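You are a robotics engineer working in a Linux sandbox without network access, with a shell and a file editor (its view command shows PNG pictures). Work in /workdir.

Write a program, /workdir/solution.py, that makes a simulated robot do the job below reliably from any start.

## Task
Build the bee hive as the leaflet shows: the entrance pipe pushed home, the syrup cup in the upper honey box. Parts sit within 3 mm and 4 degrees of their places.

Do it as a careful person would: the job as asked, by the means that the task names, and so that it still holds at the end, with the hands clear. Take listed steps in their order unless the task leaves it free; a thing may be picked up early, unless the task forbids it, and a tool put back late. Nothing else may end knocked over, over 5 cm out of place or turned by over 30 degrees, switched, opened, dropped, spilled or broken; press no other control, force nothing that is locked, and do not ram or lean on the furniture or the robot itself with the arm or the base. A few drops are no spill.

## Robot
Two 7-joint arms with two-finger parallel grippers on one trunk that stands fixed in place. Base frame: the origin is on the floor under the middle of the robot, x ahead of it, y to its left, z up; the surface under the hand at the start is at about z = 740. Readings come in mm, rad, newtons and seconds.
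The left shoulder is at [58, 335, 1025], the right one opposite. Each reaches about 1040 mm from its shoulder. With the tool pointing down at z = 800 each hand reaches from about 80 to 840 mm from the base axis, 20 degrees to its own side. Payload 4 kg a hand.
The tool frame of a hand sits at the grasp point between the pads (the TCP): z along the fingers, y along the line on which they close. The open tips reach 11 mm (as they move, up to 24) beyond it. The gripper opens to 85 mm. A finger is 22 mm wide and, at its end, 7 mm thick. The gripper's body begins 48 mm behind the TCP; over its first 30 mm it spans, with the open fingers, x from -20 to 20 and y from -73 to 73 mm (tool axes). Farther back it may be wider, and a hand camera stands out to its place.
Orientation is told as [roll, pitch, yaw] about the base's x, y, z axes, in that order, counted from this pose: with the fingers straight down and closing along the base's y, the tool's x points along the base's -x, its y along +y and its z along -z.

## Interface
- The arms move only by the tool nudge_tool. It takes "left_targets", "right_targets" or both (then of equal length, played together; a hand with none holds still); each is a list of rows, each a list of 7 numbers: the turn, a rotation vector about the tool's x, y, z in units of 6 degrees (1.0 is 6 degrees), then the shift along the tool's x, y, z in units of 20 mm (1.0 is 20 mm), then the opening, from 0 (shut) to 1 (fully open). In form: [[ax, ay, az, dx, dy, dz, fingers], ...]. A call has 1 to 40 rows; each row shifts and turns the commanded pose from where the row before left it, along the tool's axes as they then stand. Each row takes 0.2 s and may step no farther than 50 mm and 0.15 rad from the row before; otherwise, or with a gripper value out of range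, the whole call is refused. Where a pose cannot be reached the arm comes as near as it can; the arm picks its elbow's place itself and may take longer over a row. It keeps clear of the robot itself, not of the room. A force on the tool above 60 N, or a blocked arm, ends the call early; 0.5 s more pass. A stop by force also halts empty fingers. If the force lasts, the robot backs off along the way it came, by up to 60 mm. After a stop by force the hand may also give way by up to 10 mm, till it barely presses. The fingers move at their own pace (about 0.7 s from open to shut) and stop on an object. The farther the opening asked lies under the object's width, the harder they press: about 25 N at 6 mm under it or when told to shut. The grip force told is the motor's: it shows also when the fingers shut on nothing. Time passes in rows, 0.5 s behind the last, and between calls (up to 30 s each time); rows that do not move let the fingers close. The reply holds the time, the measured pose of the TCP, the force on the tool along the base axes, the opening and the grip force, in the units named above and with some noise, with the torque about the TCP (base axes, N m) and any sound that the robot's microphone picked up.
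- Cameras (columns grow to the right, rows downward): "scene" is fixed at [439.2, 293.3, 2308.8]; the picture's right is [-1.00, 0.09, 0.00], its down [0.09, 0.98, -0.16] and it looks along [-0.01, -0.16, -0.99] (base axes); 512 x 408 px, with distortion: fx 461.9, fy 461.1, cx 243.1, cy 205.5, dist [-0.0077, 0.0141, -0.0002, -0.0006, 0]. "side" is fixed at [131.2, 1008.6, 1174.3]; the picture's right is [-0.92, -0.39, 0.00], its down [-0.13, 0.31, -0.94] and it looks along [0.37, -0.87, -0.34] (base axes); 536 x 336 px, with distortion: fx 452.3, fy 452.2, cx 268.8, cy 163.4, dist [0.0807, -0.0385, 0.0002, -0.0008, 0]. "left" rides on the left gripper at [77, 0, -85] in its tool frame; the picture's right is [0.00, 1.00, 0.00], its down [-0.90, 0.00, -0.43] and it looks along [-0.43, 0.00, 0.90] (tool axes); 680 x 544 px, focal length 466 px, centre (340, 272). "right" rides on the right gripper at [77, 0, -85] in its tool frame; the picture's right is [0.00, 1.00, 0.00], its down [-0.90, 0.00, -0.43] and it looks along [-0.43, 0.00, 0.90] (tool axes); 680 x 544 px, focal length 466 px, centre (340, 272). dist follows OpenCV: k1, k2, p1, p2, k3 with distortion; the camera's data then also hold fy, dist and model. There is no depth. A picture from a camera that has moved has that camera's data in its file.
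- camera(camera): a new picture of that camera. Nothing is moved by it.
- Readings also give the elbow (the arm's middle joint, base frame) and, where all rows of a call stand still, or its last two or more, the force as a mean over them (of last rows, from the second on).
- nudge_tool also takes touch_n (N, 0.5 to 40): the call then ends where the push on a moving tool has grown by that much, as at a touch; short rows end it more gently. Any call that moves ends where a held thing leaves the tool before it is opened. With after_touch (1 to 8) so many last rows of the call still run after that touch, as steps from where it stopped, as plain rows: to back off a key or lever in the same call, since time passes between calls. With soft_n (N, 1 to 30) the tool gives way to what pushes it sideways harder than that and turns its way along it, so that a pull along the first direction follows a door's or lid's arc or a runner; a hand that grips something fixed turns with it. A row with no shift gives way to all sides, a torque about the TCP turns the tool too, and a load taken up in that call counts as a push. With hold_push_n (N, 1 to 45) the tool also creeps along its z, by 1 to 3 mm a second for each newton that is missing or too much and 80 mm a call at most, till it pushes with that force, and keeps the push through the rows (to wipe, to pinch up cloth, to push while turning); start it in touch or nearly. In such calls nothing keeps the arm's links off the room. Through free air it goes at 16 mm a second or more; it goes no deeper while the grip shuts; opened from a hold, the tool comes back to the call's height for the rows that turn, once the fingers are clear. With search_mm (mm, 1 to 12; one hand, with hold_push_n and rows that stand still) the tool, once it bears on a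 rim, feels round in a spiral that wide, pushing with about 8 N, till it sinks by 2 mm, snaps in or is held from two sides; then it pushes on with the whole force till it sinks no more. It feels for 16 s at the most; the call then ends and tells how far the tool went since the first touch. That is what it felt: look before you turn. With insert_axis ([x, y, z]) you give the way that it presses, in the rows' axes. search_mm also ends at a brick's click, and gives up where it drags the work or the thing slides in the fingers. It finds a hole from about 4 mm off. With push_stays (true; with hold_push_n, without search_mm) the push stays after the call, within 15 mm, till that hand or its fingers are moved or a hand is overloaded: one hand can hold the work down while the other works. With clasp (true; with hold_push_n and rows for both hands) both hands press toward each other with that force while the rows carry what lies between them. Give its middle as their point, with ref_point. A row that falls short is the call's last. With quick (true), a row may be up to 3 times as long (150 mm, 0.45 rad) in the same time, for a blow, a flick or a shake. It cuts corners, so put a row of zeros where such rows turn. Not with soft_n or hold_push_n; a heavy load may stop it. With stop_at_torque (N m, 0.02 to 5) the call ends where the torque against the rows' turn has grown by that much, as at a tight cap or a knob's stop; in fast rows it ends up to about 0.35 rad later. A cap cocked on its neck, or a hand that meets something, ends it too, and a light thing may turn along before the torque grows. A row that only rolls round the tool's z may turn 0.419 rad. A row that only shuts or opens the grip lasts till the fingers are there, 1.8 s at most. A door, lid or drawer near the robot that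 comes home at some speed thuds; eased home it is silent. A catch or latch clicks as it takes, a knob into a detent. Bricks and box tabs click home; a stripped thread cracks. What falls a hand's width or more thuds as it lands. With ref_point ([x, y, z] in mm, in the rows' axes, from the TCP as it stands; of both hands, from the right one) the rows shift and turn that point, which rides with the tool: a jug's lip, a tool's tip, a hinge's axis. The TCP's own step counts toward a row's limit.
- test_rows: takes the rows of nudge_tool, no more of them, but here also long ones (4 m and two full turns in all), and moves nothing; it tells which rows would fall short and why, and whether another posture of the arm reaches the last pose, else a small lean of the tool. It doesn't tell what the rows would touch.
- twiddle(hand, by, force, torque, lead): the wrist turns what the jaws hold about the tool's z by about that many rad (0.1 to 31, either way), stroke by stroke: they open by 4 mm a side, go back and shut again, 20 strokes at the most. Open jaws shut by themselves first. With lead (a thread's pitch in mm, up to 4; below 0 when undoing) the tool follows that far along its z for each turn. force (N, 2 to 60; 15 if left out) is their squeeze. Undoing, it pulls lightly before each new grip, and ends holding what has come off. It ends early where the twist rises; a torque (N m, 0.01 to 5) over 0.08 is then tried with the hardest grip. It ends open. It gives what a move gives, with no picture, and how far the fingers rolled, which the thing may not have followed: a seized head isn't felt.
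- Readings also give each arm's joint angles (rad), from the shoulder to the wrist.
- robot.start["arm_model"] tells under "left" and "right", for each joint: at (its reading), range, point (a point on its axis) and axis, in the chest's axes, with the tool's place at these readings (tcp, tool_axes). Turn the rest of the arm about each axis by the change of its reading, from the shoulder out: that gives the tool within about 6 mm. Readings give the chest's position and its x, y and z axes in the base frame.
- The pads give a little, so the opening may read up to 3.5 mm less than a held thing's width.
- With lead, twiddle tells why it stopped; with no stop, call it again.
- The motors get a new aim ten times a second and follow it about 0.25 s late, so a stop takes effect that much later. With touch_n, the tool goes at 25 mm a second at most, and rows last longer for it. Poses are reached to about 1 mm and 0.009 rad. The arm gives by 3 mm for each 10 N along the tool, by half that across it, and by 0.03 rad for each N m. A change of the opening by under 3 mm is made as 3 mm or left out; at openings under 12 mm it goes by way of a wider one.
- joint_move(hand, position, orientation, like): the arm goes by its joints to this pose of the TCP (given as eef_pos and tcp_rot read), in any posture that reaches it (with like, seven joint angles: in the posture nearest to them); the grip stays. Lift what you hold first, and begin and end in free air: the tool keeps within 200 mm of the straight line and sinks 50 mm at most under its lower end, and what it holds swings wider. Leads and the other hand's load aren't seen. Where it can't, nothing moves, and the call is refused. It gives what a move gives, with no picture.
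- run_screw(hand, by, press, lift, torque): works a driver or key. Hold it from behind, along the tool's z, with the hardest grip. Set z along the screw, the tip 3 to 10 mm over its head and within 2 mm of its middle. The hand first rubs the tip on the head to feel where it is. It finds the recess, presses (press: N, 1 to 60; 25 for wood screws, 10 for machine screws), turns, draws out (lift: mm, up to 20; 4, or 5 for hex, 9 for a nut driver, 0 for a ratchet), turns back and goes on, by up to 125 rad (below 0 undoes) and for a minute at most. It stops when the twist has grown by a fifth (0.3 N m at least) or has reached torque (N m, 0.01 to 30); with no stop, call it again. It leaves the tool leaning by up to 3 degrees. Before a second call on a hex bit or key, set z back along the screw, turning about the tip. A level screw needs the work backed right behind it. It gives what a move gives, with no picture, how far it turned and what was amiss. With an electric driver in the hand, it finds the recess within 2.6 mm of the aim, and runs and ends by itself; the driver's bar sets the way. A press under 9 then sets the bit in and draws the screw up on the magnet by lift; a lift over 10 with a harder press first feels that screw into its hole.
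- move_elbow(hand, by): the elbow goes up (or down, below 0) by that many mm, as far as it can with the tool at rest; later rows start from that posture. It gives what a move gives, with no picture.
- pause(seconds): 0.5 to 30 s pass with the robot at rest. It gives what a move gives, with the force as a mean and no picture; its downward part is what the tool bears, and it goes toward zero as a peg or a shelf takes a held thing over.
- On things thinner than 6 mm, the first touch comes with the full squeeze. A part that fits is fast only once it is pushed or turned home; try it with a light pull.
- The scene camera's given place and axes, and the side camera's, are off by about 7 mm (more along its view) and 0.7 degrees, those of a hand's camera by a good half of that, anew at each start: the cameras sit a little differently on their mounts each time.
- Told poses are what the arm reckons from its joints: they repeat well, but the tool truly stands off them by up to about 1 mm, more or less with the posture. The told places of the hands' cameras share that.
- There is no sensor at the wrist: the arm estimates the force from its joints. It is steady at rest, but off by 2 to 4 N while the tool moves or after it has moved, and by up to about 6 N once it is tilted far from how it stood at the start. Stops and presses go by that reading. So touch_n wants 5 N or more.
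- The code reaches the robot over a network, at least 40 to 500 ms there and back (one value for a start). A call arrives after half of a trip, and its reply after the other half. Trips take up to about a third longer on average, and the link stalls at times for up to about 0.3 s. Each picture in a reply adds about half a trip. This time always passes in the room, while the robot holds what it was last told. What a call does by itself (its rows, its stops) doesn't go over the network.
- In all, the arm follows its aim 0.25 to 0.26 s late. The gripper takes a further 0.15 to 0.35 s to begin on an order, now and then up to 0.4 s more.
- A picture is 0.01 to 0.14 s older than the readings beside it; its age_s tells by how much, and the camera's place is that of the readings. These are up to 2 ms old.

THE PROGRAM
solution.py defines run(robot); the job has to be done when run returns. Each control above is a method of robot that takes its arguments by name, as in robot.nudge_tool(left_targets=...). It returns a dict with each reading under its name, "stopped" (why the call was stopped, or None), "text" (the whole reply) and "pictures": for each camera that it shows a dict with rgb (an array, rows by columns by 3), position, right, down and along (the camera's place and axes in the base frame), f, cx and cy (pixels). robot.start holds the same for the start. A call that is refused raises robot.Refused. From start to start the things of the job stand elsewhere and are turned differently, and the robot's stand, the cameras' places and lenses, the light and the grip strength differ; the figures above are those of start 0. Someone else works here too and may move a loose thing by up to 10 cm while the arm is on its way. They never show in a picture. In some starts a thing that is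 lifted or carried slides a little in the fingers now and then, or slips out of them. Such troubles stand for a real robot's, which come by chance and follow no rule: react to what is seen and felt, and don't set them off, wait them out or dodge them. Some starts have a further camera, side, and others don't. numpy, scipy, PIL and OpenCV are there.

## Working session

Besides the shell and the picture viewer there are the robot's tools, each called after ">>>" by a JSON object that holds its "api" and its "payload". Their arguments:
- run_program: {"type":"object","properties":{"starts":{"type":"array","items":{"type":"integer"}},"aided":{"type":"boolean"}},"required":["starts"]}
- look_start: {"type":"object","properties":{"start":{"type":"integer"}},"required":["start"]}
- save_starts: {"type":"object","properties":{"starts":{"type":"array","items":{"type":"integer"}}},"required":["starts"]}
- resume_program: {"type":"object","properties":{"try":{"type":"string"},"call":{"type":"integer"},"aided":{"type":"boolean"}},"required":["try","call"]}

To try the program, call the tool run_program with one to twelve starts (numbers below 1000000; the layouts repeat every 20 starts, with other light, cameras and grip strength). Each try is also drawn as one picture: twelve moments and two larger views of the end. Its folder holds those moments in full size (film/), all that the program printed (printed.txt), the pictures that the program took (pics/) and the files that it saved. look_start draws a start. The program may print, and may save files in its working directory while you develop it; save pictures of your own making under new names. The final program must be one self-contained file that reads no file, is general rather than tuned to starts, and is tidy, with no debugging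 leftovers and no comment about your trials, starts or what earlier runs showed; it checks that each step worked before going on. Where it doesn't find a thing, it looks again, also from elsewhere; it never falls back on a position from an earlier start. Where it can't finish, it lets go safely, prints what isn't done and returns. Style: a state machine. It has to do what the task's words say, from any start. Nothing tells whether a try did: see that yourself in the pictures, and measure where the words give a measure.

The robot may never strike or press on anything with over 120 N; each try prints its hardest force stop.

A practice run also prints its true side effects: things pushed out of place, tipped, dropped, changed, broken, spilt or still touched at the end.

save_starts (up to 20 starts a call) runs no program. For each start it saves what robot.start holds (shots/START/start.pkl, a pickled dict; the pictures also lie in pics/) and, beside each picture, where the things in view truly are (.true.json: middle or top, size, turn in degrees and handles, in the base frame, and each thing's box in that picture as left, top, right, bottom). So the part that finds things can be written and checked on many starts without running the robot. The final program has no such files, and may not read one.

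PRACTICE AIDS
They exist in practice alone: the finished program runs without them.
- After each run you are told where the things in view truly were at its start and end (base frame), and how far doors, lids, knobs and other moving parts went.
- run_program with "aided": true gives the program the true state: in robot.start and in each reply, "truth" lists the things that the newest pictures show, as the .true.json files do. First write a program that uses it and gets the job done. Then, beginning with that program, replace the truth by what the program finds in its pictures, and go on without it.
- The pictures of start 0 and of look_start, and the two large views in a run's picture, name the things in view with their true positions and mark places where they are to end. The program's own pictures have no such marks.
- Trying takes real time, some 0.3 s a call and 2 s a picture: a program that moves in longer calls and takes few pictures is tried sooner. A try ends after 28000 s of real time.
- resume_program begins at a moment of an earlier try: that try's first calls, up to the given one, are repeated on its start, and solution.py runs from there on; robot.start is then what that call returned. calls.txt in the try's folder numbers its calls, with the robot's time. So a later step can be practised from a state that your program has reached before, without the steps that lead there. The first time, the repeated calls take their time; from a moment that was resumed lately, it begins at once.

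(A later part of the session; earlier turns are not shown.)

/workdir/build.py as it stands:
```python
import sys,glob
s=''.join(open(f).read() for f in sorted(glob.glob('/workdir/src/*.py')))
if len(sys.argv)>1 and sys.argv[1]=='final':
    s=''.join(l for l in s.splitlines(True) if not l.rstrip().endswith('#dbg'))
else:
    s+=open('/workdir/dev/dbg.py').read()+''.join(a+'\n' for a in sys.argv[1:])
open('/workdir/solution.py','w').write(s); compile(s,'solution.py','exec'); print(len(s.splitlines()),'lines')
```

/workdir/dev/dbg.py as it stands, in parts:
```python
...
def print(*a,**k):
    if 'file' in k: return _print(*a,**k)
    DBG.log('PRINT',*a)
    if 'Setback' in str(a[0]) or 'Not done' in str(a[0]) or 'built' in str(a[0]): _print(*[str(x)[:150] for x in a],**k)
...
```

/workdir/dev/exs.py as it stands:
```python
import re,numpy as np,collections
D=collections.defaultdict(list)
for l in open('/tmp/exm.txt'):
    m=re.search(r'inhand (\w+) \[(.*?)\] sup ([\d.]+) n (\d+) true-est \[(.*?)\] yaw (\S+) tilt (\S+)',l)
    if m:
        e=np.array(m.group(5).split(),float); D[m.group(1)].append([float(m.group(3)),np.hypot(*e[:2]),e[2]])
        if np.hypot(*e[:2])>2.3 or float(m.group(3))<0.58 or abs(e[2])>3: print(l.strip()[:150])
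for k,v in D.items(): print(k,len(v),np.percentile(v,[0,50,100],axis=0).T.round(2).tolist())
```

```bash
cd /workdir && for r in 012_start3 019_start11 019_start7 024_start1; do echo $r; grep -E "^ *<|verify \[" runs/$r/log.txt | grep -A1 "<" | sed 's/\[[-0-9. ]*\]>/>/g; s/  */ /g' | python3 -c "
import sys
for l in sys.stdin: print(l.rstrip()[-150:])"; done; tail -n 32 runs/008_start2/printed.txt | cut -c1-200; grep -n "hold_push\|push" dev/exp*.py dev/exm.py dev/exs.py | head
```

```text
012_start3
1 2N> <26.8 2N> <24.3 2N> <20.9 1N> <18.6 0N> <14.5 1N> <11.5 4N> <8.8 2N> <5.6 3N> <3.2 4N> <3.0 6N> <2.8 9N> <2.7 13N> <2.6 16N> <1.9 20N> <1.2 23N>
 verify [0.6 0.8 0.1 0.0 -0.0 -0.6] 0.11 39
019_start11
4 2N> <26.7 1N> <23.0 1N> <20.7 2N> <17.8 2N> <14.5 2N> <11.8 2N> <8.1 2N> <5.6 0N> <2.3 2N> <0.5 4N> <0.4 6N> <0.6 10N> <0.8 15N> <0.4 17N> <0.2 22N>
 verify [0.0 -1.0 0.4 3.5 -2.3 -0.9] 0.86 103 true-est [0.4 0.1 -1.8] yaw -0.3 tilt 4
019_start7
30.9 -0N> <27.9 0N> <25.1 1N> <21.5 -0N> <18.8 -0N> <15.8 -0N> <13.1 1N> <10.2 2N> <7.8 3N> <4.2 3N> <1.3 3N> <-1.4 3N> <-1.6 6N> <-1.5 8N> <-1.5 11N>
 verify [-0.3 -2.5 0.2 3.7 1.4 -0.0] 0.8 86 true-est [0.2 0.1 -1.6] yaw 0.8 tilt 4
--
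 <-0.4 2N> <-0.5 6N> <-0.7 9N> <-0.4 12N> <-0.5 15N> <-0.6 19N>
 verify [0.1 -2.9 0.1 3.8 3.7 0.5] 0.87 94 true-est [-0.3 -0.1 -2.4] yaw -0.1 tilt 5
--
 <0.0 3N> <-0.1 7N> <-0.1 10N> <0.2 14N> <0.1 16N> <0.1 22N> <-0.5 25N> <-0.6 28N>
 verify [-0.1 -2.7 0.1 4.5 -11.2 -0.2] 0.84 104 true-est [0.1 -0.9 -4.1] yaw -0.1 tilt 12
--
 <0.9 4N> <1.4 7N> <1.2 11N> <0.8 13N> <1.3 18N> <1.1 21N> <0.7 26N> <0.4 29N> <0.3 30N> <0.3 30N> <0.4 30N> <0.3 30N>
 verify [-0.0 -1.9 0.1 3.6 -1.2 -0.1] 0.87 94 true-est [0.5 -0.6 -1.0] yaw 0.4 tilt 4
024_start1
 <30.0 -1N > <27.4 -0N > <25.3 2N > <25.2 6N > <25.2 9N > aligned [0.6 -0.6 1.3 -0.2 0.1 0.2] bias [-2.2 -0.1 2.8 0.1 -0.2 0.3]
 <29.7 0N > <27.0 -0N > <23.7 -0N > <21.5 0N > <17.5 0N > <14.6 0N > <11.8 1N > <8.4 1N > <5.9 1N > <2.5 1N > <0.4 2N > <0.7 7N > <0.3 11N >
 verify [0.1 -1.1 0.2 3.9 5.2 0.2] 0.82 88 true-est [0.4 1.1 -2.0] yaw -0.1 tilt 4
 <-0.0 4N > <-2.8 4N > <-6.8 4N >
 verify [-0.3 -1.1 0.3 3.6 5.1 0.6] 0.88 96 true-est [0.0 0.1 -2.4] yaw -0.5 tilt 4
 <0.0 4N > <-3.1 3N >
 verify [-1.0 -1.2 0.2 3.6 5.6 0.6] 0.81 88 true-est [-0.1 0.5 -2.5] yaw -0.4 tilt 4
 <0.2 3N > <-0.0 6N > <0.1 8N > <0.4 10N > <-0.3 11N > <-0.5 14N > <-0.8 18N > <-0.5 19N >
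 verify [-0.2 -1.0 0.2 3.5 5.5 0.5] 0.86 88 true-est [0.4 0.3 -2.4] yaw 0.0 tilt 4
 <0.9 5N > <1.0 7N > <0.8 9N > <0.7 11N > <0.6 13N > <0.4 15N > <0.1 17N > <0.4 20N > <0.3 21N > <0.1 23N > <-0.5 26N > <-1.7 28N > <-1.6 29N >
 verify [-0.6 -1.6 0.6 3.8 -11.4 -1.6] 0.89 103 true-est [0.1 0.2 -5.6] yaw 0.0 tilt 12
pre err [ 0.97 -0.06  0.18  0.1   0.02  0.21] F [0.  0.  0.9] gap 24.1 t 57.4
  fit pipe [-0.05  0.57 -3.94 -3.08 -0.01  0.06] 0.71 86
0 R [26.3 -1.  -2.1 -0.4 -0.2 -0.1] [-1.  -0.3  0.7] L [ 0.  -0.   0.1  0.   0.   0. ] [ 0.4 -1.4  5.4]
1 R [23.2  0.6 -1.1  0.2  0.2  0.3] [-0.1 -0.7  1. ] L [ 0.  -0.   0.1  0.   0.   0. ] [ 0.7 -1.1  6.7]
2 R [21.9 -0.2 -0.6  0.1 -0.1 -0.2] [-0.9 -2.  -0.7] L [-0.1  0.4  0.   0.2  0.   0. ] [ 1.3 -0.8  5.7]
3 R [20.3 -0.  -0.7  0.2 -0.  -0.3] [ 0.2 -3.8 -1.2] L [0.2 0.9 0.2 0.3 0.  0. ] [ 0.3 -0.3  6.5]
4 R [16.8 -0.2 -0.6 -0.3  0.5  0.3] [-0.4 -2.  -4.3] L [ 0.   1.1  0.2  0.1  0.1 -0.2] [1.7 1.5 5.2]
  fit pipe [ 0.04  0.46 -0.69 -0.54 -0.01  0.07] 0.71 86
5 R [14.3 -0.1 -1.2  0.1 -0.3  0.2] [-0.5 -2.9 -5.5] L [-0.2  0.8  0.1  0.3  0.   0.1] [1.6 3.2 5.9]
6 R [11.6  0.3 -0.3  0.   0.2  0.2] [-0.5 -2.1 -4.6] L [ 0.4  0.2  0.1 -0.2  0.   0. ] [0.9 2.9 5.9]
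7 R [ 9.  -0.6 -0.3 -0.1  0.1 -0.3] [ 0.4 -3.6 -4.6] L [ 0.   0.4  0.  -0.2  0.  -0.1] [1.  3.7 5.7]
8 R [ 7.  -0.6  0.1  0.   0.1 -0.3] [-0.7 -3.2 -5. ] L [ 0.  -0.1 -0.  -0.2  0.   0. ] [0.8 3.6 5.4]
9 R [ 3.9  0.7  0.1 -0.1  0.   0.3] [ 0.2 -2.6 -5.2] L [ 0.2  0.3 -0.1  0.1 -0.   0.3] [-0.2  4.   5.1]
  fit pipe [ 0.11  0.14 -0.52 -0.53 -0.03 -0.  ] 0.66 86
10 R [ 1.4  0.2 -0.2 -0.1  0.   0.3] [ 0.2 -3.6 -5.4] L [-0.2  0.4 -0.2  0.2 -0.1  0.1] [0.3 3.4 6.1]
11 R [-1.1 -0.4  0.  -0.2  0.  -0.3] [ 0.2 -3.5 -6.1] L [ 0.2 -0.5 -0.7 -0.3  0.3  0. ] [0.7 4.7 5.4]
12 R [-2.2 -0.4  0.2 -0.1  0.1 -0.3] [ 0.8 -4.7 -6.1] L [ 0.1  0.7  0.  -0.   0.1 -0.1] [-0.3  5.1  5.6]
13 R [-2.5 -0.1  0.4  0.5  0.3 -0. ] [-0.1 -7.4 -4.7] L [-0.1  1.   0.  -0.2  0.1 -0.1] [-0.6  6.1  5.2]
14 R [-3.9  0.6  0.2  0.   0.1 -0.1] [-0.4 -9.5 -4.5] L [ 1.1  2.3 -0.8 -0.4 -0.2 -0. ] [ 0.8 10.2  5.2]
  fit pipe [-0.01 -0.   -0.84 -0.68 -0.   -0.03] 0.66 86
15 R [-4.8  0.2  0.3  0.   0.1 -0.1] [  1.5 -12.7  -3.4] L [ 0.3  3.1 -0.5 -0.4 -0.2 -0. ] [ 0.6 13.1  3.4]
16 R [-5.1  0.9  0.3  0.   0.1 -0.1] [ -0.8 -15.9  -3.2] L [ 1.2  3.6 -0.4 -0.4 -0.1 -0. ] [ 0.3 16.3  3.8]
17 R [-5.4  0.2  0.7 -0.   0.3 -0.4] [  0.9 -20.4  -2.1] L [ 1.   3.9 -0.2 -0.5 -0.1 -0.2] [-0.6 21.   2.2]
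18 R [-5.5  0.2  0.6  0.  -0.  -0.2] [  0.3 -23.7  -2. ] L [ 0.9  3.9 -0.8 -0.7 -0.1 -0.2] [-0.1 25.   1.8]
19 R [-5.9  0.5  0.6  0.   0.6  0. ] [  0.5 -28.7  -1.1] L [ 0.4  3.6 -1.8 -0.7  0.1  0. ] [ 0.9 28.9  1.9]
  fit pipe [-0.12 -0.15 -0.57  0.66 -0.05 -0.02] 0.71 86
20 R [-6.   0.6  0.8  0.1  0.6  0. ] [  0.3 -30.4  -2.1] L [ 0.6  3.5 -2.6 -0.8 -0.1 -0.1] [ 0.1 32.2  1.2]
21 R [-6.5  0.2  0.8 -0.1  0.5 -0.1] [  0.1 -33.8  -1.5] L [ 0.3  3.2 -3.7 -0.8 -0.   0. ] [ 0.2 35.1  1. ]
relax err [ 0.49  0.78 -0.09  0.11 -0.11 -0.12] F [ 1.  -0.8  1.3] gap 18.1 t 78.5
relax err [-0.34  0.25  0.12 -0.11 -0.4   0.11] F [-0.2  0.  -1.8] gap 24.1 t 78.5
  fit nest [-0.55  3.67 -0.43 -0.01 -0.01 -0.02] 0.78 180
  fit pipe [ 0.28 -0.96 -0.35  1.73  0.7  -0.08] 0.79 76
dev/exp1.py:37:    v=rig.look(R,'prepush'); v.hiders=[(gripper_shape(R.gap(),0),R.tool())]; p=fit(v,'pipe',R.tool()@inverse(GP),(.3,3,3,.05,.005,.005),search=SP); GP=inverse(p)@R.tool()
dev/exp1.py:49:            v=rig.look(R,'push'); v.hiders=[(gripper_shape(R.gap(),0),R.tool())]; fit(v,'pipe',R.tool()@inverse(GP),(.3,3,3,.05,.005,.005),search=SP)
```

```bash
cd /workdir && python3 build.py
```

```text
1905 lines
```

>>> {"api": "run_program", "payload": {"starts": [60,62,64,66,70,72,75,77,79,81,91,96], "aided": true}}

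```text
start 60: the program ran to its end; ended at 1848 s after 794 calls; force stops 0; side effects: none; picture: runs/029_start60/film.png
truly, at the start (base frame, mm): hive floor middle [374.0, -8.0, 757.0], turned 67.0 degrees; nest box middle [380.0, 243.0, 771.0], turned 92.0 degrees; brood box middle [573.0, -87.0, 766.0], turned -125.0 degrees; honey box middle [371.0, -195.0, 762.0], turned 74.0 degrees; honey box middle [601.0, 212.0, 762.0], turned 114.0 degrees; syrup cup middle [418.0, 402.0, 752.0], turned -5.0 degrees; inner cover middle [559.0, 482.0, 750.0], turned -139.0 degrees; hive roof middle [522.0, -441.0, 772.0], turned 139.0 degrees; entrance pipe middle [301.0, -398.0, 752.0], turned 7.0 degrees; hive leaflet middle [806.0, 16.0, 873.0], turned -99.0 degrees
truly, at the end (base frame, mm): hive floor middle [374.0, -8.0, 757.0], turned 67.0 degrees; nest box middle [357.0, -1.0, 793.0], turned 67.0 degrees; brood box middle [420.0, 180.0, 766.0], turned 135.0 degrees; honey box middle [371.0, -195.0, 762.0], turned 74.0 degrees; honey box middle [570.0, -151.0, 762.0], turned 90.0 degrees; syrup cup middle [418.0, 402.0, 752.0], turned -5.0 degrees; inner cover middle [559.0, 482.0, 750.0], turned -139.0 degrees; hive roof middle [522.0, -441.0, 772.0], turned 139.0 degrees; entrance pipe middle [356.0, -192.0, 764.0], turned 79.0 degrees
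truly, parts that move: right louvre window slat one turns from -1 (shut) to 71 (open) degrees: 0 at the start, 0 to 0 on the way, 0 at the end; right louvre window slat two turns from -1 (shut) to 71 (open) degrees: 0 at the start, 0 to 0 on the way, 0 at the end
Setback: the right hand was stopped: stopped in row 15 (right hand): the held thing left the tool; the commanded pose is now the measured one
Setback: the entrance pipe is not to be found
Setback: the entrance pipe is not to be found
Setback: the entrance pipe is not to be found
Setback: the entrance pipe is not to be found
Setback: the entrance pipe is not to be found
Not done: entrance pipe, brood box, honey box, honey box, syrup cup, inner cover, roof.

start 62: the program ran to its end; ended at 677 s after 371 calls; force stops 0; side effects: none; picture: runs/029_start62/film.png
truly, at the start (base frame, mm): hive floor middle [431.0, -11.0, 757.0], turned -81.0 degrees; nest box middle [401.0, 165.0, 771.0], turned -173.0 degrees; brood box middle [556.0, -206.0, 766.0], turned -14.0 degrees; honey box middle [389.0, -228.0, 762.0], turned -84.0 degrees; honey box middle [579.0, 221.0, 762.0], turned -170.0 degrees; syrup cup middle [283.0, 194.0, 752.0], turned 29.0 degrees; inner cover middle [539.0, 396.0, 750.0], turned -153.0 degrees; hive roof middle [547.0, -446.0, 772.0], turned 90.0 degrees; entrance pipe middle [373.0, -372.0, 752.0], turned 72.0 degrees
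truly, at the end (base frame, mm): hive floor middle [438.0, -9.0, 757.0], turned -81.0 degrees; nest box middle [455.0, -7.0, 793.0], turned -82.0 degrees; brood box middle [455.0, -7.0, 838.0], turned -82.0 degrees; honey box middle [454.0, -7.0, 874.0], turned -82.0 degrees; honey box middle [455.0, -7.0, 906.0], turned -82.0 degrees; syrup cup middle [455.0, -7.0, 900.0], turned -8.0 degrees; inner cover middle [455.0, -7.0, 926.0], turned -82.0 degrees; hive roof middle [455.0, -7.0, 952.0], turned 98.0 degrees; entrance pipe middle [391.0, -16.0, 785.0], turned -82.0 degrees
Setback: the right hand was stopped: stopped in row 4 (right hand): the held thing left the tool; the commanded pose is now the measured one
Setback: the left hand was stopped: stopped in row 3 (left hand): the held thing left the tool; the commanded pose is now the measured one
The hive is built.

start 64: the program ran to its end; ended at 1424 s after 786 calls; force stops 0; side effects: none; picture: runs/029_start64/film.png
truly, at the start (base frame, mm): hive floor middle [627.0, 91.0, 757.0], turned -101.0 degrees; nest box middle [472.0, 257.0, 771.0], turned -86.0 degrees; brood box middle [690.0, -103.0, 766.0], turned -177.0 degrees; honey box middle [480.0, -137.0, 762.0], turned -129.0 degrees; honey box middle [692.0, 280.0, 762.0], turned -107.0 degrees; syrup cup middle [485.0, 428.0, 752.0], turned 59.0 degrees; inner cover middle [632.0, 465.0, 750.0], turned 87.0 degrees; hive roof middle [684.0, -346.0, 772.0], turned -175.0 degrees; entrance pipe middle [468.0, 99.0, 752.0], turned 98.0 degrees
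truly, at the end (base frame, mm): hive floor middle [633.0, 90.0, 757.0], turned -101.0 degrees; nest box middle [650.0, 86.0, 793.0], turned -101.0 degrees; brood box middle [650.0, 85.0, 838.0], turned -100.0 degrees; honey box middle [651.0, 85.0, 906.0], turned -100.0 degrees; honey box middle [651.0, 86.0, 874.0], turned -100.0 degrees; syrup cup middle [652.0, 84.0, 900.0], turned -64.0 degrees; inner cover middle [610.0, 314.0, 750.0], turned 69.0 degrees; hive roof middle [684.0, -346.0, 772.0], turned -175.0 degrees; entrance pipe middle [587.0, 98.0, 785.0], turned -101.0 degrees
Setback: the honey box has slid too far in the fingers
Setback: the left hand was stopped: stopped in row 28 (left hand): the held thing left the tool; the commanded pose is now the measured one
Setback: the inner cover is not to be found
Setback: the inner cover is not to be found
Setback: the inner cover is not to be found
Setback: the inner cover is not to be found
Setback: the inner cover is not to be found
Setback: the inner cover is not to be found
Setback: the inner cover is not to be found
Not done: inner cover, roof.

start 66: the program ran to its end; ended at 554 s after 311 calls; force stops 0; side effects: none; picture: runs/029_start66/film.png
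truly, at the start (base frame, mm): hive floor middle [608.0, 8.0, 757.0], turned -89.0 degrees; nest box middle [520.0, 161.0, 771.0], turned 92.0 degrees; brood box middle [702.0, -146.0, 766.0], turned 173.0 degrees; honey box middle [500.0, -174.0, 762.0], turned -109.0 degrees; honey box middle [705.0, 180.0, 762.0], turned 145.0 degrees; syrup cup middle [546.0, 397.0, 752.0], turned -108.0 degrees; inner cover middle [702.0, 420.0, 750.0], turned -42.0 degrees; hive roof middle [669.0, -377.0, 772.0], turned -108.0 degrees; entrance pipe middle [456.0, -360.0, 752.0], turned 24.0 degrees
truly, at the end (base frame, mm): hive floor middle [610.0, 9.0, 757.0], turned -90.0 degrees; nest box middle [628.0, 10.0, 793.0], turned -90.0 degrees; brood box middle [628.0, 10.0, 838.0], turned -90.0 degrees; honey box middle [628.0, 9.0, 906.0], turned -91.0 degrees; honey box middle [628.0, 9.0, 874.0], turned -90.0 degrees; syrup cup middle [628.0, 9.0, 900.0], turned 162.0 degrees; inner cover middle [628.0, 9.0, 926.0], turned -91.0 degrees; hive roof middle [628.0, 10.0, 952.0], turned -91.0 degrees; entrance pipe middle [564.0, 10.0, 785.0], turned -90.0 degrees
The hive is built.

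start 70: the program ran to its end; ended at 565 s after 312 calls; force stops 0; side effects: none; picture: runs/029_start70/film.png
truly, at the start (base frame, mm): hive floor middle [525.0, -37.0, 757.0], turned -97.0 degrees; nest box middle [509.0, 197.0, 771.0], turned -177.0 degrees; brood box middle [734.0, -81.0, 766.0], turned -92.0 degrees; honey box middle [553.0, -254.0, 762.0], turned -136.0 degrees; honey box middle [711.0, 185.0, 762.0], turned -52.0 degrees; syrup cup middle [444.0, 356.0, 752.0], turned -111.0 degrees; inner cover middle [693.0, 396.0, 750.0], turned -55.0 degrees; hive roof middle [775.0, -459.0, 772.0], turned 161.0 degrees; entrance pipe middle [488.0, -453.0, 752.0], turned 49.0 degrees
truly, at the end (base frame, mm): hive floor middle [526.0, -38.0, 757.0], turned -98.0 degrees; nest box middle [543.0, -40.0, 793.0], turned -98.0 degrees; brood box middle [542.0, -41.0, 838.0], turned -98.0 degrees; honey box middle [543.0, -41.0, 874.0], turned -98.0 degrees; honey box middle [543.0, -41.0, 906.0], turned -98.0 degrees; syrup cup middle [544.0, -42.0, 900.0], turned 128.0 degrees; inner cover middle [544.0, -42.0, 926.0], turned -98.0 degrees; hive roof middle [544.0, -41.0, 952.0], turned 83.0 degrees; entrance pipe middle [479.0, -31.0, 785.0], turned -97.0 degrees
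The hive is built.

start 72: the program ran to its end; ended at 613 s after 320 calls; force stops 0; side effects: none; picture: runs/029_start72/film.png
truly, at the start (base frame, mm): hive floor middle [462.0, 82.0, 757.0], turned -92.0 degrees; nest box middle [319.0, 241.0, 771.0], turned -84.0 degrees; brood box middle [550.0, -97.0, 766.0], turned -84.0 degrees; honey box middle [370.0, -128.0, 762.0], turned 33.0 degrees; honey box middle [496.0, 276.0, 762.0], turned -62.0 degrees; syrup cup middle [288.0, 460.0, 752.0], turned 7.0 degrees; inner cover middle [632.0, 484.0, 750.0], turned -161.0 degrees; hive roof middle [462.0, -354.0, 772.0], turned 26.0 degrees; entrance pipe middle [319.0, -277.0, 752.0], turned 17.0 degrees; hive leaflet middle [781.0, 136.0, 873.0], turned -86.0 degrees
truly, at the end (base frame, mm): hive floor middle [469.0, 82.0, 757.0], turned -92.0 degrees; nest box middle [486.0, 81.0, 793.0], turned -92.0 degrees; brood box middle [486.0, 82.0, 838.0], turned -92.0 degrees; honey box middle [485.0, 81.0, 906.0], turned -92.0 degrees; honey box middle [486.0, 82.0, 874.0], turned -92.0 degrees; syrup cup middle [486.0, 81.0, 900.0], turned 51.0 degrees; inner cover middle [485.0, 81.0, 926.0], turned -93.0 degrees; hive roof middle [485.0, 81.0, 952.0], turned -92.0 degrees; entrance pipe middle [422.0, 84.0, 785.0], turned -91.0 degrees
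The hive is built.

start 75: the program ran to its end; ended at 527 s after 311 calls; force stops 0; side effects: none; picture: runs/029_start75/film.png
truly, at the start (base frame, mm): hive floor middle [501.0, -52.0, 757.0], turned -91.0 degrees; nest box middle [349.0, 161.0, 771.0], turned -84.0 degrees; brood box middle [558.0, -241.0, 766.0], turned -169.0 degrees; honey box middle [351.0, -270.0, 762.0], turned 179.0 degrees; honey box middle [542.0, 149.0, 762.0], turned -73.0 degrees; syrup cup middle [343.0, 318.0, 752.0], turned -44.0 degrees; inner cover middle [482.0, 402.0, 750.0], turned -102.0 degrees; hive roof middle [525.0, -489.0, 772.0], turned -102.0 degrees; entrance pipe middle [330.0, -107.0, 752.0], turned 125.0 degrees
truly, at the end (base frame, mm): hive floor middle [502.0, -52.0, 757.0], turned -90.0 degrees; nest box middle [519.0, -52.0, 793.0], turned -90.0 degrees; brood box middle [519.0, -52.0, 838.0], turned -90.0 degrees; honey box middle [520.0, -52.0, 906.0], turned -90.0 degrees; honey box middle [520.0, -53.0, 874.0], turned -90.0 degrees; syrup cup middle [521.0, -52.0, 900.0], turned -176.0 degrees; inner cover middle [520.0, -52.0, 926.0], turned -89.0 degrees; hive roof middle [520.0, -52.0, 952.0], turned -90.0 degrees; entrance pipe middle [455.0, -52.0, 785.0], turned -90.0 degrees
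The hive is built.

start 77: the program ran to its end; ended at 557 s after 314 calls; force stops 0; side effects: none; picture: runs/029_start77/film.png
truly, at the start (base frame, mm): hive floor middle [511.0, -35.0, 757.0], turned 94.0 degrees; nest box middle [327.0, 198.0, 771.0], turned 87.0 degrees; brood box middle [488.0, -262.0, 766.0], turned -96.0 degrees; honey box middle [323.0, -217.0, 762.0], turned -84.0 degrees; honey box middle [562.0, 158.0, 762.0], turned -16.0 degrees; syrup cup middle [313.0, 65.0, 752.0], turned -27.0 degrees; inner cover middle [496.0, 372.0, 750.0], turned 118.0 degrees; hive roof middle [422.0, -487.0, 772.0], turned -110.0 degrees; entrance pipe middle [372.0, -90.0, 752.0], turned -32.0 degrees; hive leaflet middle [779.0, -79.0, 873.0], turned -102.0 degrees
truly, at the end (base frame, mm): hive floor middle [511.0, -34.0, 757.0], turned 94.0 degrees; nest box middle [493.0, -36.0, 793.0], turned 94.0 degrees; brood box middle [493.0, -36.0, 838.0], turned 94.0 degrees; honey box middle [494.0, -37.0, 906.0], turned 94.0 degrees; honey box middle [493.0, -36.0, 874.0], turned 94.0 degrees; syrup cup middle [494.0, -37.0, 900.0], turned 92.0 degrees; inner cover middle [494.0, -36.0, 926.0], turned 94.0 degrees; hive roof middle [494.0, -38.0, 952.0], turned -86.0 degrees; entrance pipe middle [557.0, -31.0, 785.0], turned 94.0 degrees
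The hive is built.

start 79: the program ran to its end; ended at 610 s after 335 calls; force stops 0; side effects: none; picture: runs/029_start79/film.png
truly, at the start (base frame, mm): hive floor middle [493.0, 45.0, 757.0], turned 6.0 degrees; nest box middle [480.0, 255.0, 771.0], turned 176.0 degrees; brood box middle [672.0, -72.0, 766.0], turned 177.0 degrees; honey box middle [473.0, -157.0, 762.0], turned 61.0 degrees; honey box middle [691.0, 148.0, 762.0], turned 6.0 degrees; syrup cup middle [471.0, 394.0, 752.0], turned 144.0 degrees; inner cover middle [684.0, 436.0, 750.0], turned -121.0 degrees; hive roof middle [707.0, -354.0, 772.0], turned 96.0 degrees; entrance pipe middle [414.0, -317.0, 752.0], turned 153.0 degrees
truly, at the end (base frame, mm): hive floor middle [493.0, 45.0, 757.0], turned 6.0 degrees; nest box middle [492.0, 63.0, 793.0], turned 6.0 degrees; brood box middle [492.0, 63.0, 838.0], turned 7.0 degrees; honey box middle [491.0, 63.0, 874.0], turned 7.0 degrees; honey box middle [491.0, 63.0, 906.0], turned 7.0 degrees; syrup cup middle [492.0, 62.0, 900.0], turned -168.0 degrees; inner cover middle [491.0, 63.0, 926.0], turned 7.0 degrees; hive roof middle [492.0, 63.0, 952.0], turned -173.0 degrees; entrance pipe middle [500.0, -1.0, 785.0], turned 6.0 degrees
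Setback: the left hand was stopped: stopped in row 3 (left hand): the held thing left the tool; the commanded pose is now the measured one
The hive is built.

start 81: the program ran to its end; ended at 652 s after 335 calls; force stops 0; side effects: none; picture: runs/029_start81/film.png
truly, at the start (base frame, mm): hive floor middle [647.0, 23.0, 757.0], turned 97.0 degrees; nest box middle [441.0, 140.0, 771.0], turned 20.0 degrees; brood box middle [679.0, -214.0, 766.0], turned -89.0 degrees; honey box middle [473.0, -126.0, 762.0], turned -92.0 degrees; honey box middle [701.0, 252.0, 762.0], turned 89.0 degrees; syrup cup middle [411.0, 288.0, 752.0], turned -40.0 degrees; inner cover middle [531.0, 390.0, 750.0], turned 2.0 degrees; hive roof middle [691.0, -413.0, 772.0], turned 149.0 degrees; entrance pipe middle [408.0, -436.0, 752.0], turned 154.0 degrees
truly, at the end (base frame, mm): hive floor middle [646.0, 23.0, 757.0], turned 97.0 degrees; nest box middle [628.0, 21.0, 793.0], turned 97.0 degrees; brood box middle [628.0, 20.0, 838.0], turned 97.0 degrees; honey box middle [627.0, 21.0, 874.0], turned 97.0 degrees; honey box middle [628.0, 21.0, 906.0], turned 97.0 degrees; syrup cup middle [628.0, 21.0, 900.0], turned 56.0 degrees; inner cover middle [629.0, 21.0, 926.0], turned 97.0 degrees; hive roof middle [628.0, 21.0, 952.0], turned 97.0 degrees; entrance pipe middle [692.0, 28.0, 785.0], turned 97.0 degrees
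The hive is built.

start 91: the program ran to its end; ended at 614 s after 300 calls; force stops 0; side effects: none; picture: runs/029_start91/film.png
truly, at the start (base frame, mm): hive floor middle [341.0, -13.0, 757.0], turned -7.0 degrees; nest box middle [352.0, 174.0, 771.0], turned 176.0 degrees; brood box middle [525.0, -200.0, 766.0], turned 5.0 degrees; honey box middle [329.0, -208.0, 762.0], turned -88.0 degrees; honey box middle [531.0, 136.0, 762.0], turned -143.0 degrees; syrup cup middle [466.0, 357.0, 752.0], turned 108.0 degrees; inner cover middle [636.0, 340.0, 750.0], turned -22.0 degrees; hive roof middle [534.0, -441.0, 772.0], turned -12.0 degrees; entrance pipe middle [351.0, -409.0, 752.0], turned 15.0 degrees; hive leaflet middle [789.0, -105.0, 873.0], turned -79.0 degrees
truly, at the end (base frame, mm): hive floor middle [341.0, -11.0, 757.0], turned -7.0 degrees; nest box middle [344.0, 7.0, 793.0], turned -7.0 degrees; brood box middle [344.0, 7.0, 838.0], turned -7.0 degrees; honey box middle [344.0, 6.0, 874.0], turned -7.0 degrees; honey box middle [343.0, 7.0, 906.0], turned -7.0 degrees; syrup cup middle [344.0, 6.0, 900.0], turned 146.0 degrees; inner cover middle [343.0, 7.0, 926.0], turned -7.0 degrees; hive roof middle [343.0, 7.0, 952.0], turned 173.0 degrees; entrance pipe middle [335.0, -57.0, 785.0], turned -7.0 degrees
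The hive is built.

start 96: the program ran to its end; ended at 547 s after 334 calls; force stops 0; side effects: none; picture: runs/029_start96/film.png
truly, at the start (base frame, mm): hive floor middle [726.0, -53.0, 757.0], turned -85.0 degrees; nest box middle [500.0, 145.0, 771.0], turned 11.0 degrees; brood box middle [782.0, -228.0, 766.0], turned 141.0 degrees; honey box middle [563.0, -254.0, 762.0], turned -40.0 degrees; honey box middle [724.0, 204.0, 762.0], turned 67.0 degrees; syrup cup middle [434.0, 289.0, 752.0], turned -24.0 degrees; inner cover middle [658.0, 426.0, 750.0], turned -123.0 degrees; hive roof middle [671.0, -510.0, 772.0], turned -168.0 degrees; entrance pipe middle [532.0, -428.0, 752.0], turned 70.0 degrees
truly, at the end (base frame, mm): hive floor middle [729.0, -53.0, 757.0], turned -85.0 degrees; nest box middle [747.0, -52.0, 793.0], turned -85.0 degrees; brood box middle [747.0, -52.0, 838.0], turned -85.0 degrees; honey box middle [748.0, -52.0, 906.0], turned -85.0 degrees; honey box middle [747.0, -52.0, 874.0], turned -85.0 degrees; syrup cup middle [748.0, -52.0, 900.0], turned -62.0 degrees; inner cover middle [748.0, -52.0, 926.0], turned -85.0 degrees; hive roof middle [748.0, -52.0, 952.0], turned -84.0 degrees; entrance pipe middle [683.0, -57.0, 785.0], turned -85.0 degrees
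Setback: the honey box is not where it was
Setback: the left hand was stopped: stopped in row 29 (left hand): the held thing left the tool; the commanded pose is now the measured one
The hive is built.
```

```bash
cd /workdir && grep -A22 "left the tool" runs/029_start64/log.txt | grep -v "^ *$" | cut -c1-150 | head -24; grep -A14 "left the tool" runs/029_start60/log.txt | grep -v "^ *$" | cut -c1-150 | head -14; for d in runs/029*; do awk -v d=$d '/^== /{st=$2" "$3} /STOP.*left the tool/{print d, st, $6; f=1} f&&/^    fit .*true-est/{sub(/.*true-est/,""); print "      ",$0; f=0}' $d/log.txt; done
```

```text
    STOP left stopped in row 28 (left hand): the held thing left the tool; the commanded pose is now the measured one
    TEXT heard: thud
    PRINT Setback: the left hand was stopped: stopped in row 28 (left hand): the held thing left the tool; the commanded pose is now the measured one
== recover cover t=520.3 call=284 cpu=42
== choose cover t=523.4 call=286 cpu=42
    pic 66 at_cover left call=288
    fit cover [9.4 -6.4 -0.1 -0.0 -0.0 4.7] sup 0.08 p 0.08 n 52 true-est [-36.0 203.4 0.2] yaw 146.6 tilt 180
    search cover []
    pic 67 at_cover left call=290
    fit cover [9.7 -5.5 -0.1 -0.0 0.0 4.3] sup 0.09 p 0.09 n 53 true-est [-36.9 203.6 0.2] yaw 147.0 tilt 180
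    search cover []
    pic 68 at_cover left call=292
    pic 69 at_cover left call=294
    search cover []
    search cover []
    PRINT Setback: the inner cover is not to be found
== recover cover t=648.3 call=356 cpu=47
== choose cover t=648.3 call=356 cpu=47
    pic 100 at_cover left call=358
    fit cover [7.8 -5.1 -0.1 -0.0 -0.0 5.3] sup 0.06 p 0.06 n 50 true-est [-37.0 201.7 0.3] yaw 146.0 tilt 180
    search cover []
    STOP right stopped in row 15 (right hand): the held thing left the tool; the commanded pose is now the measured one
    PRINT Setback: the right hand was stopped: stopped in row 15 (right hand): the held thing left the tool; the commanded pose is now the measured on
== recover pipe t=193.8 call=79 cpu=29
== choose pipe t=197.3 call=81 cpu=29
    pic 25 at_pipe right call=83
    search pipe []
    fit pipe [-2.0 -7.1 -0.0 -0.0 0.0 -1.2] sup 0.28 p 0.20 n 51 true-est [-51.1 -44.3 3.5] yaw 31.2 tilt 21
    search pipe []
    pic 26 at_pipe right call=85
    search pipe []
    fit pipe [-2.2 -6.4 0.0 -0.0 0.0 1.7] sup 0.32 p 0.22 n 48 true-est [-50.0 -44.1 3.5] yaw 28.3 tilt 21
    search pipe []
    pic 27 at_pipe right call=87
    pic 28 at_pipe right call=89
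runs/029_start60 bring pipe 15
        [-51.1 -44.3 3.5] yaw 31.2 tilt 21
runs/029_start62 bring honey 4
        [0.1 -0.0 -0.7] yaw -0.1 tilt 0
runs/029_start62 pick honey 3
        [0.7 0.8 -0.5] yaw -0.2 tilt 0
runs/029_start64 bring cover 28
        [-36.0 203.4 0.2] yaw 146.6 tilt 180
runs/029_start79 pick cover 3
        [0.4 -0.2 -0.2] yaw -0.4 tilt 0
runs/029_start96 bring honey 29
        [29.5 6.8 -0.9] yaw 11.6 tilt 0
```

```bash
cd /workdir && python3 dev/vv.py 029_start60 25 27 029_start64:65 68 raw; grep -B14 "left the tool" runs/029_start64/log.txt | grep -v "^ *$" | cut -c1-150 | tail -9; sed -n '283,285p' runs/029_start64/calls.txt | cut -c1-300
```

```text
    pic 64 over_cover left call=275
    fit cover [0.2 0.2 0.1 0.0 0.0 0.0] sup 0.92 p 0.92 n 147 true-est [0.7 1.2 -0.5] yaw 0.3 tilt 0
    gap 21.1 F [ 0. -1. -2.] [0.6 0.2 -0.7 0.1 0.3 0.1]
    pic 65 held_cover left call=283
    inhand cover [-0.1 -0.0 0.4 -0.2 -0.0 -0.2] sup 0.86 n 90 true-est [1.0 0.5 -0.7] yaw 0.0 tilt 0
== bring cover t=513.9 call=283 cpu=42
    STOP left stopped in row 28 (left hand): the held thing left the tool; the commanded pose is now the measured one
    TEXT heard: thud
    PRINT Setback: the left hand was stopped: stopped in row 28 (left hand): the held thing left the tool; the commanded pose is now the measured one
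283 503.0 s camera
284 504.9 s nudge_tool
285 506.8 s nudge_tool
```

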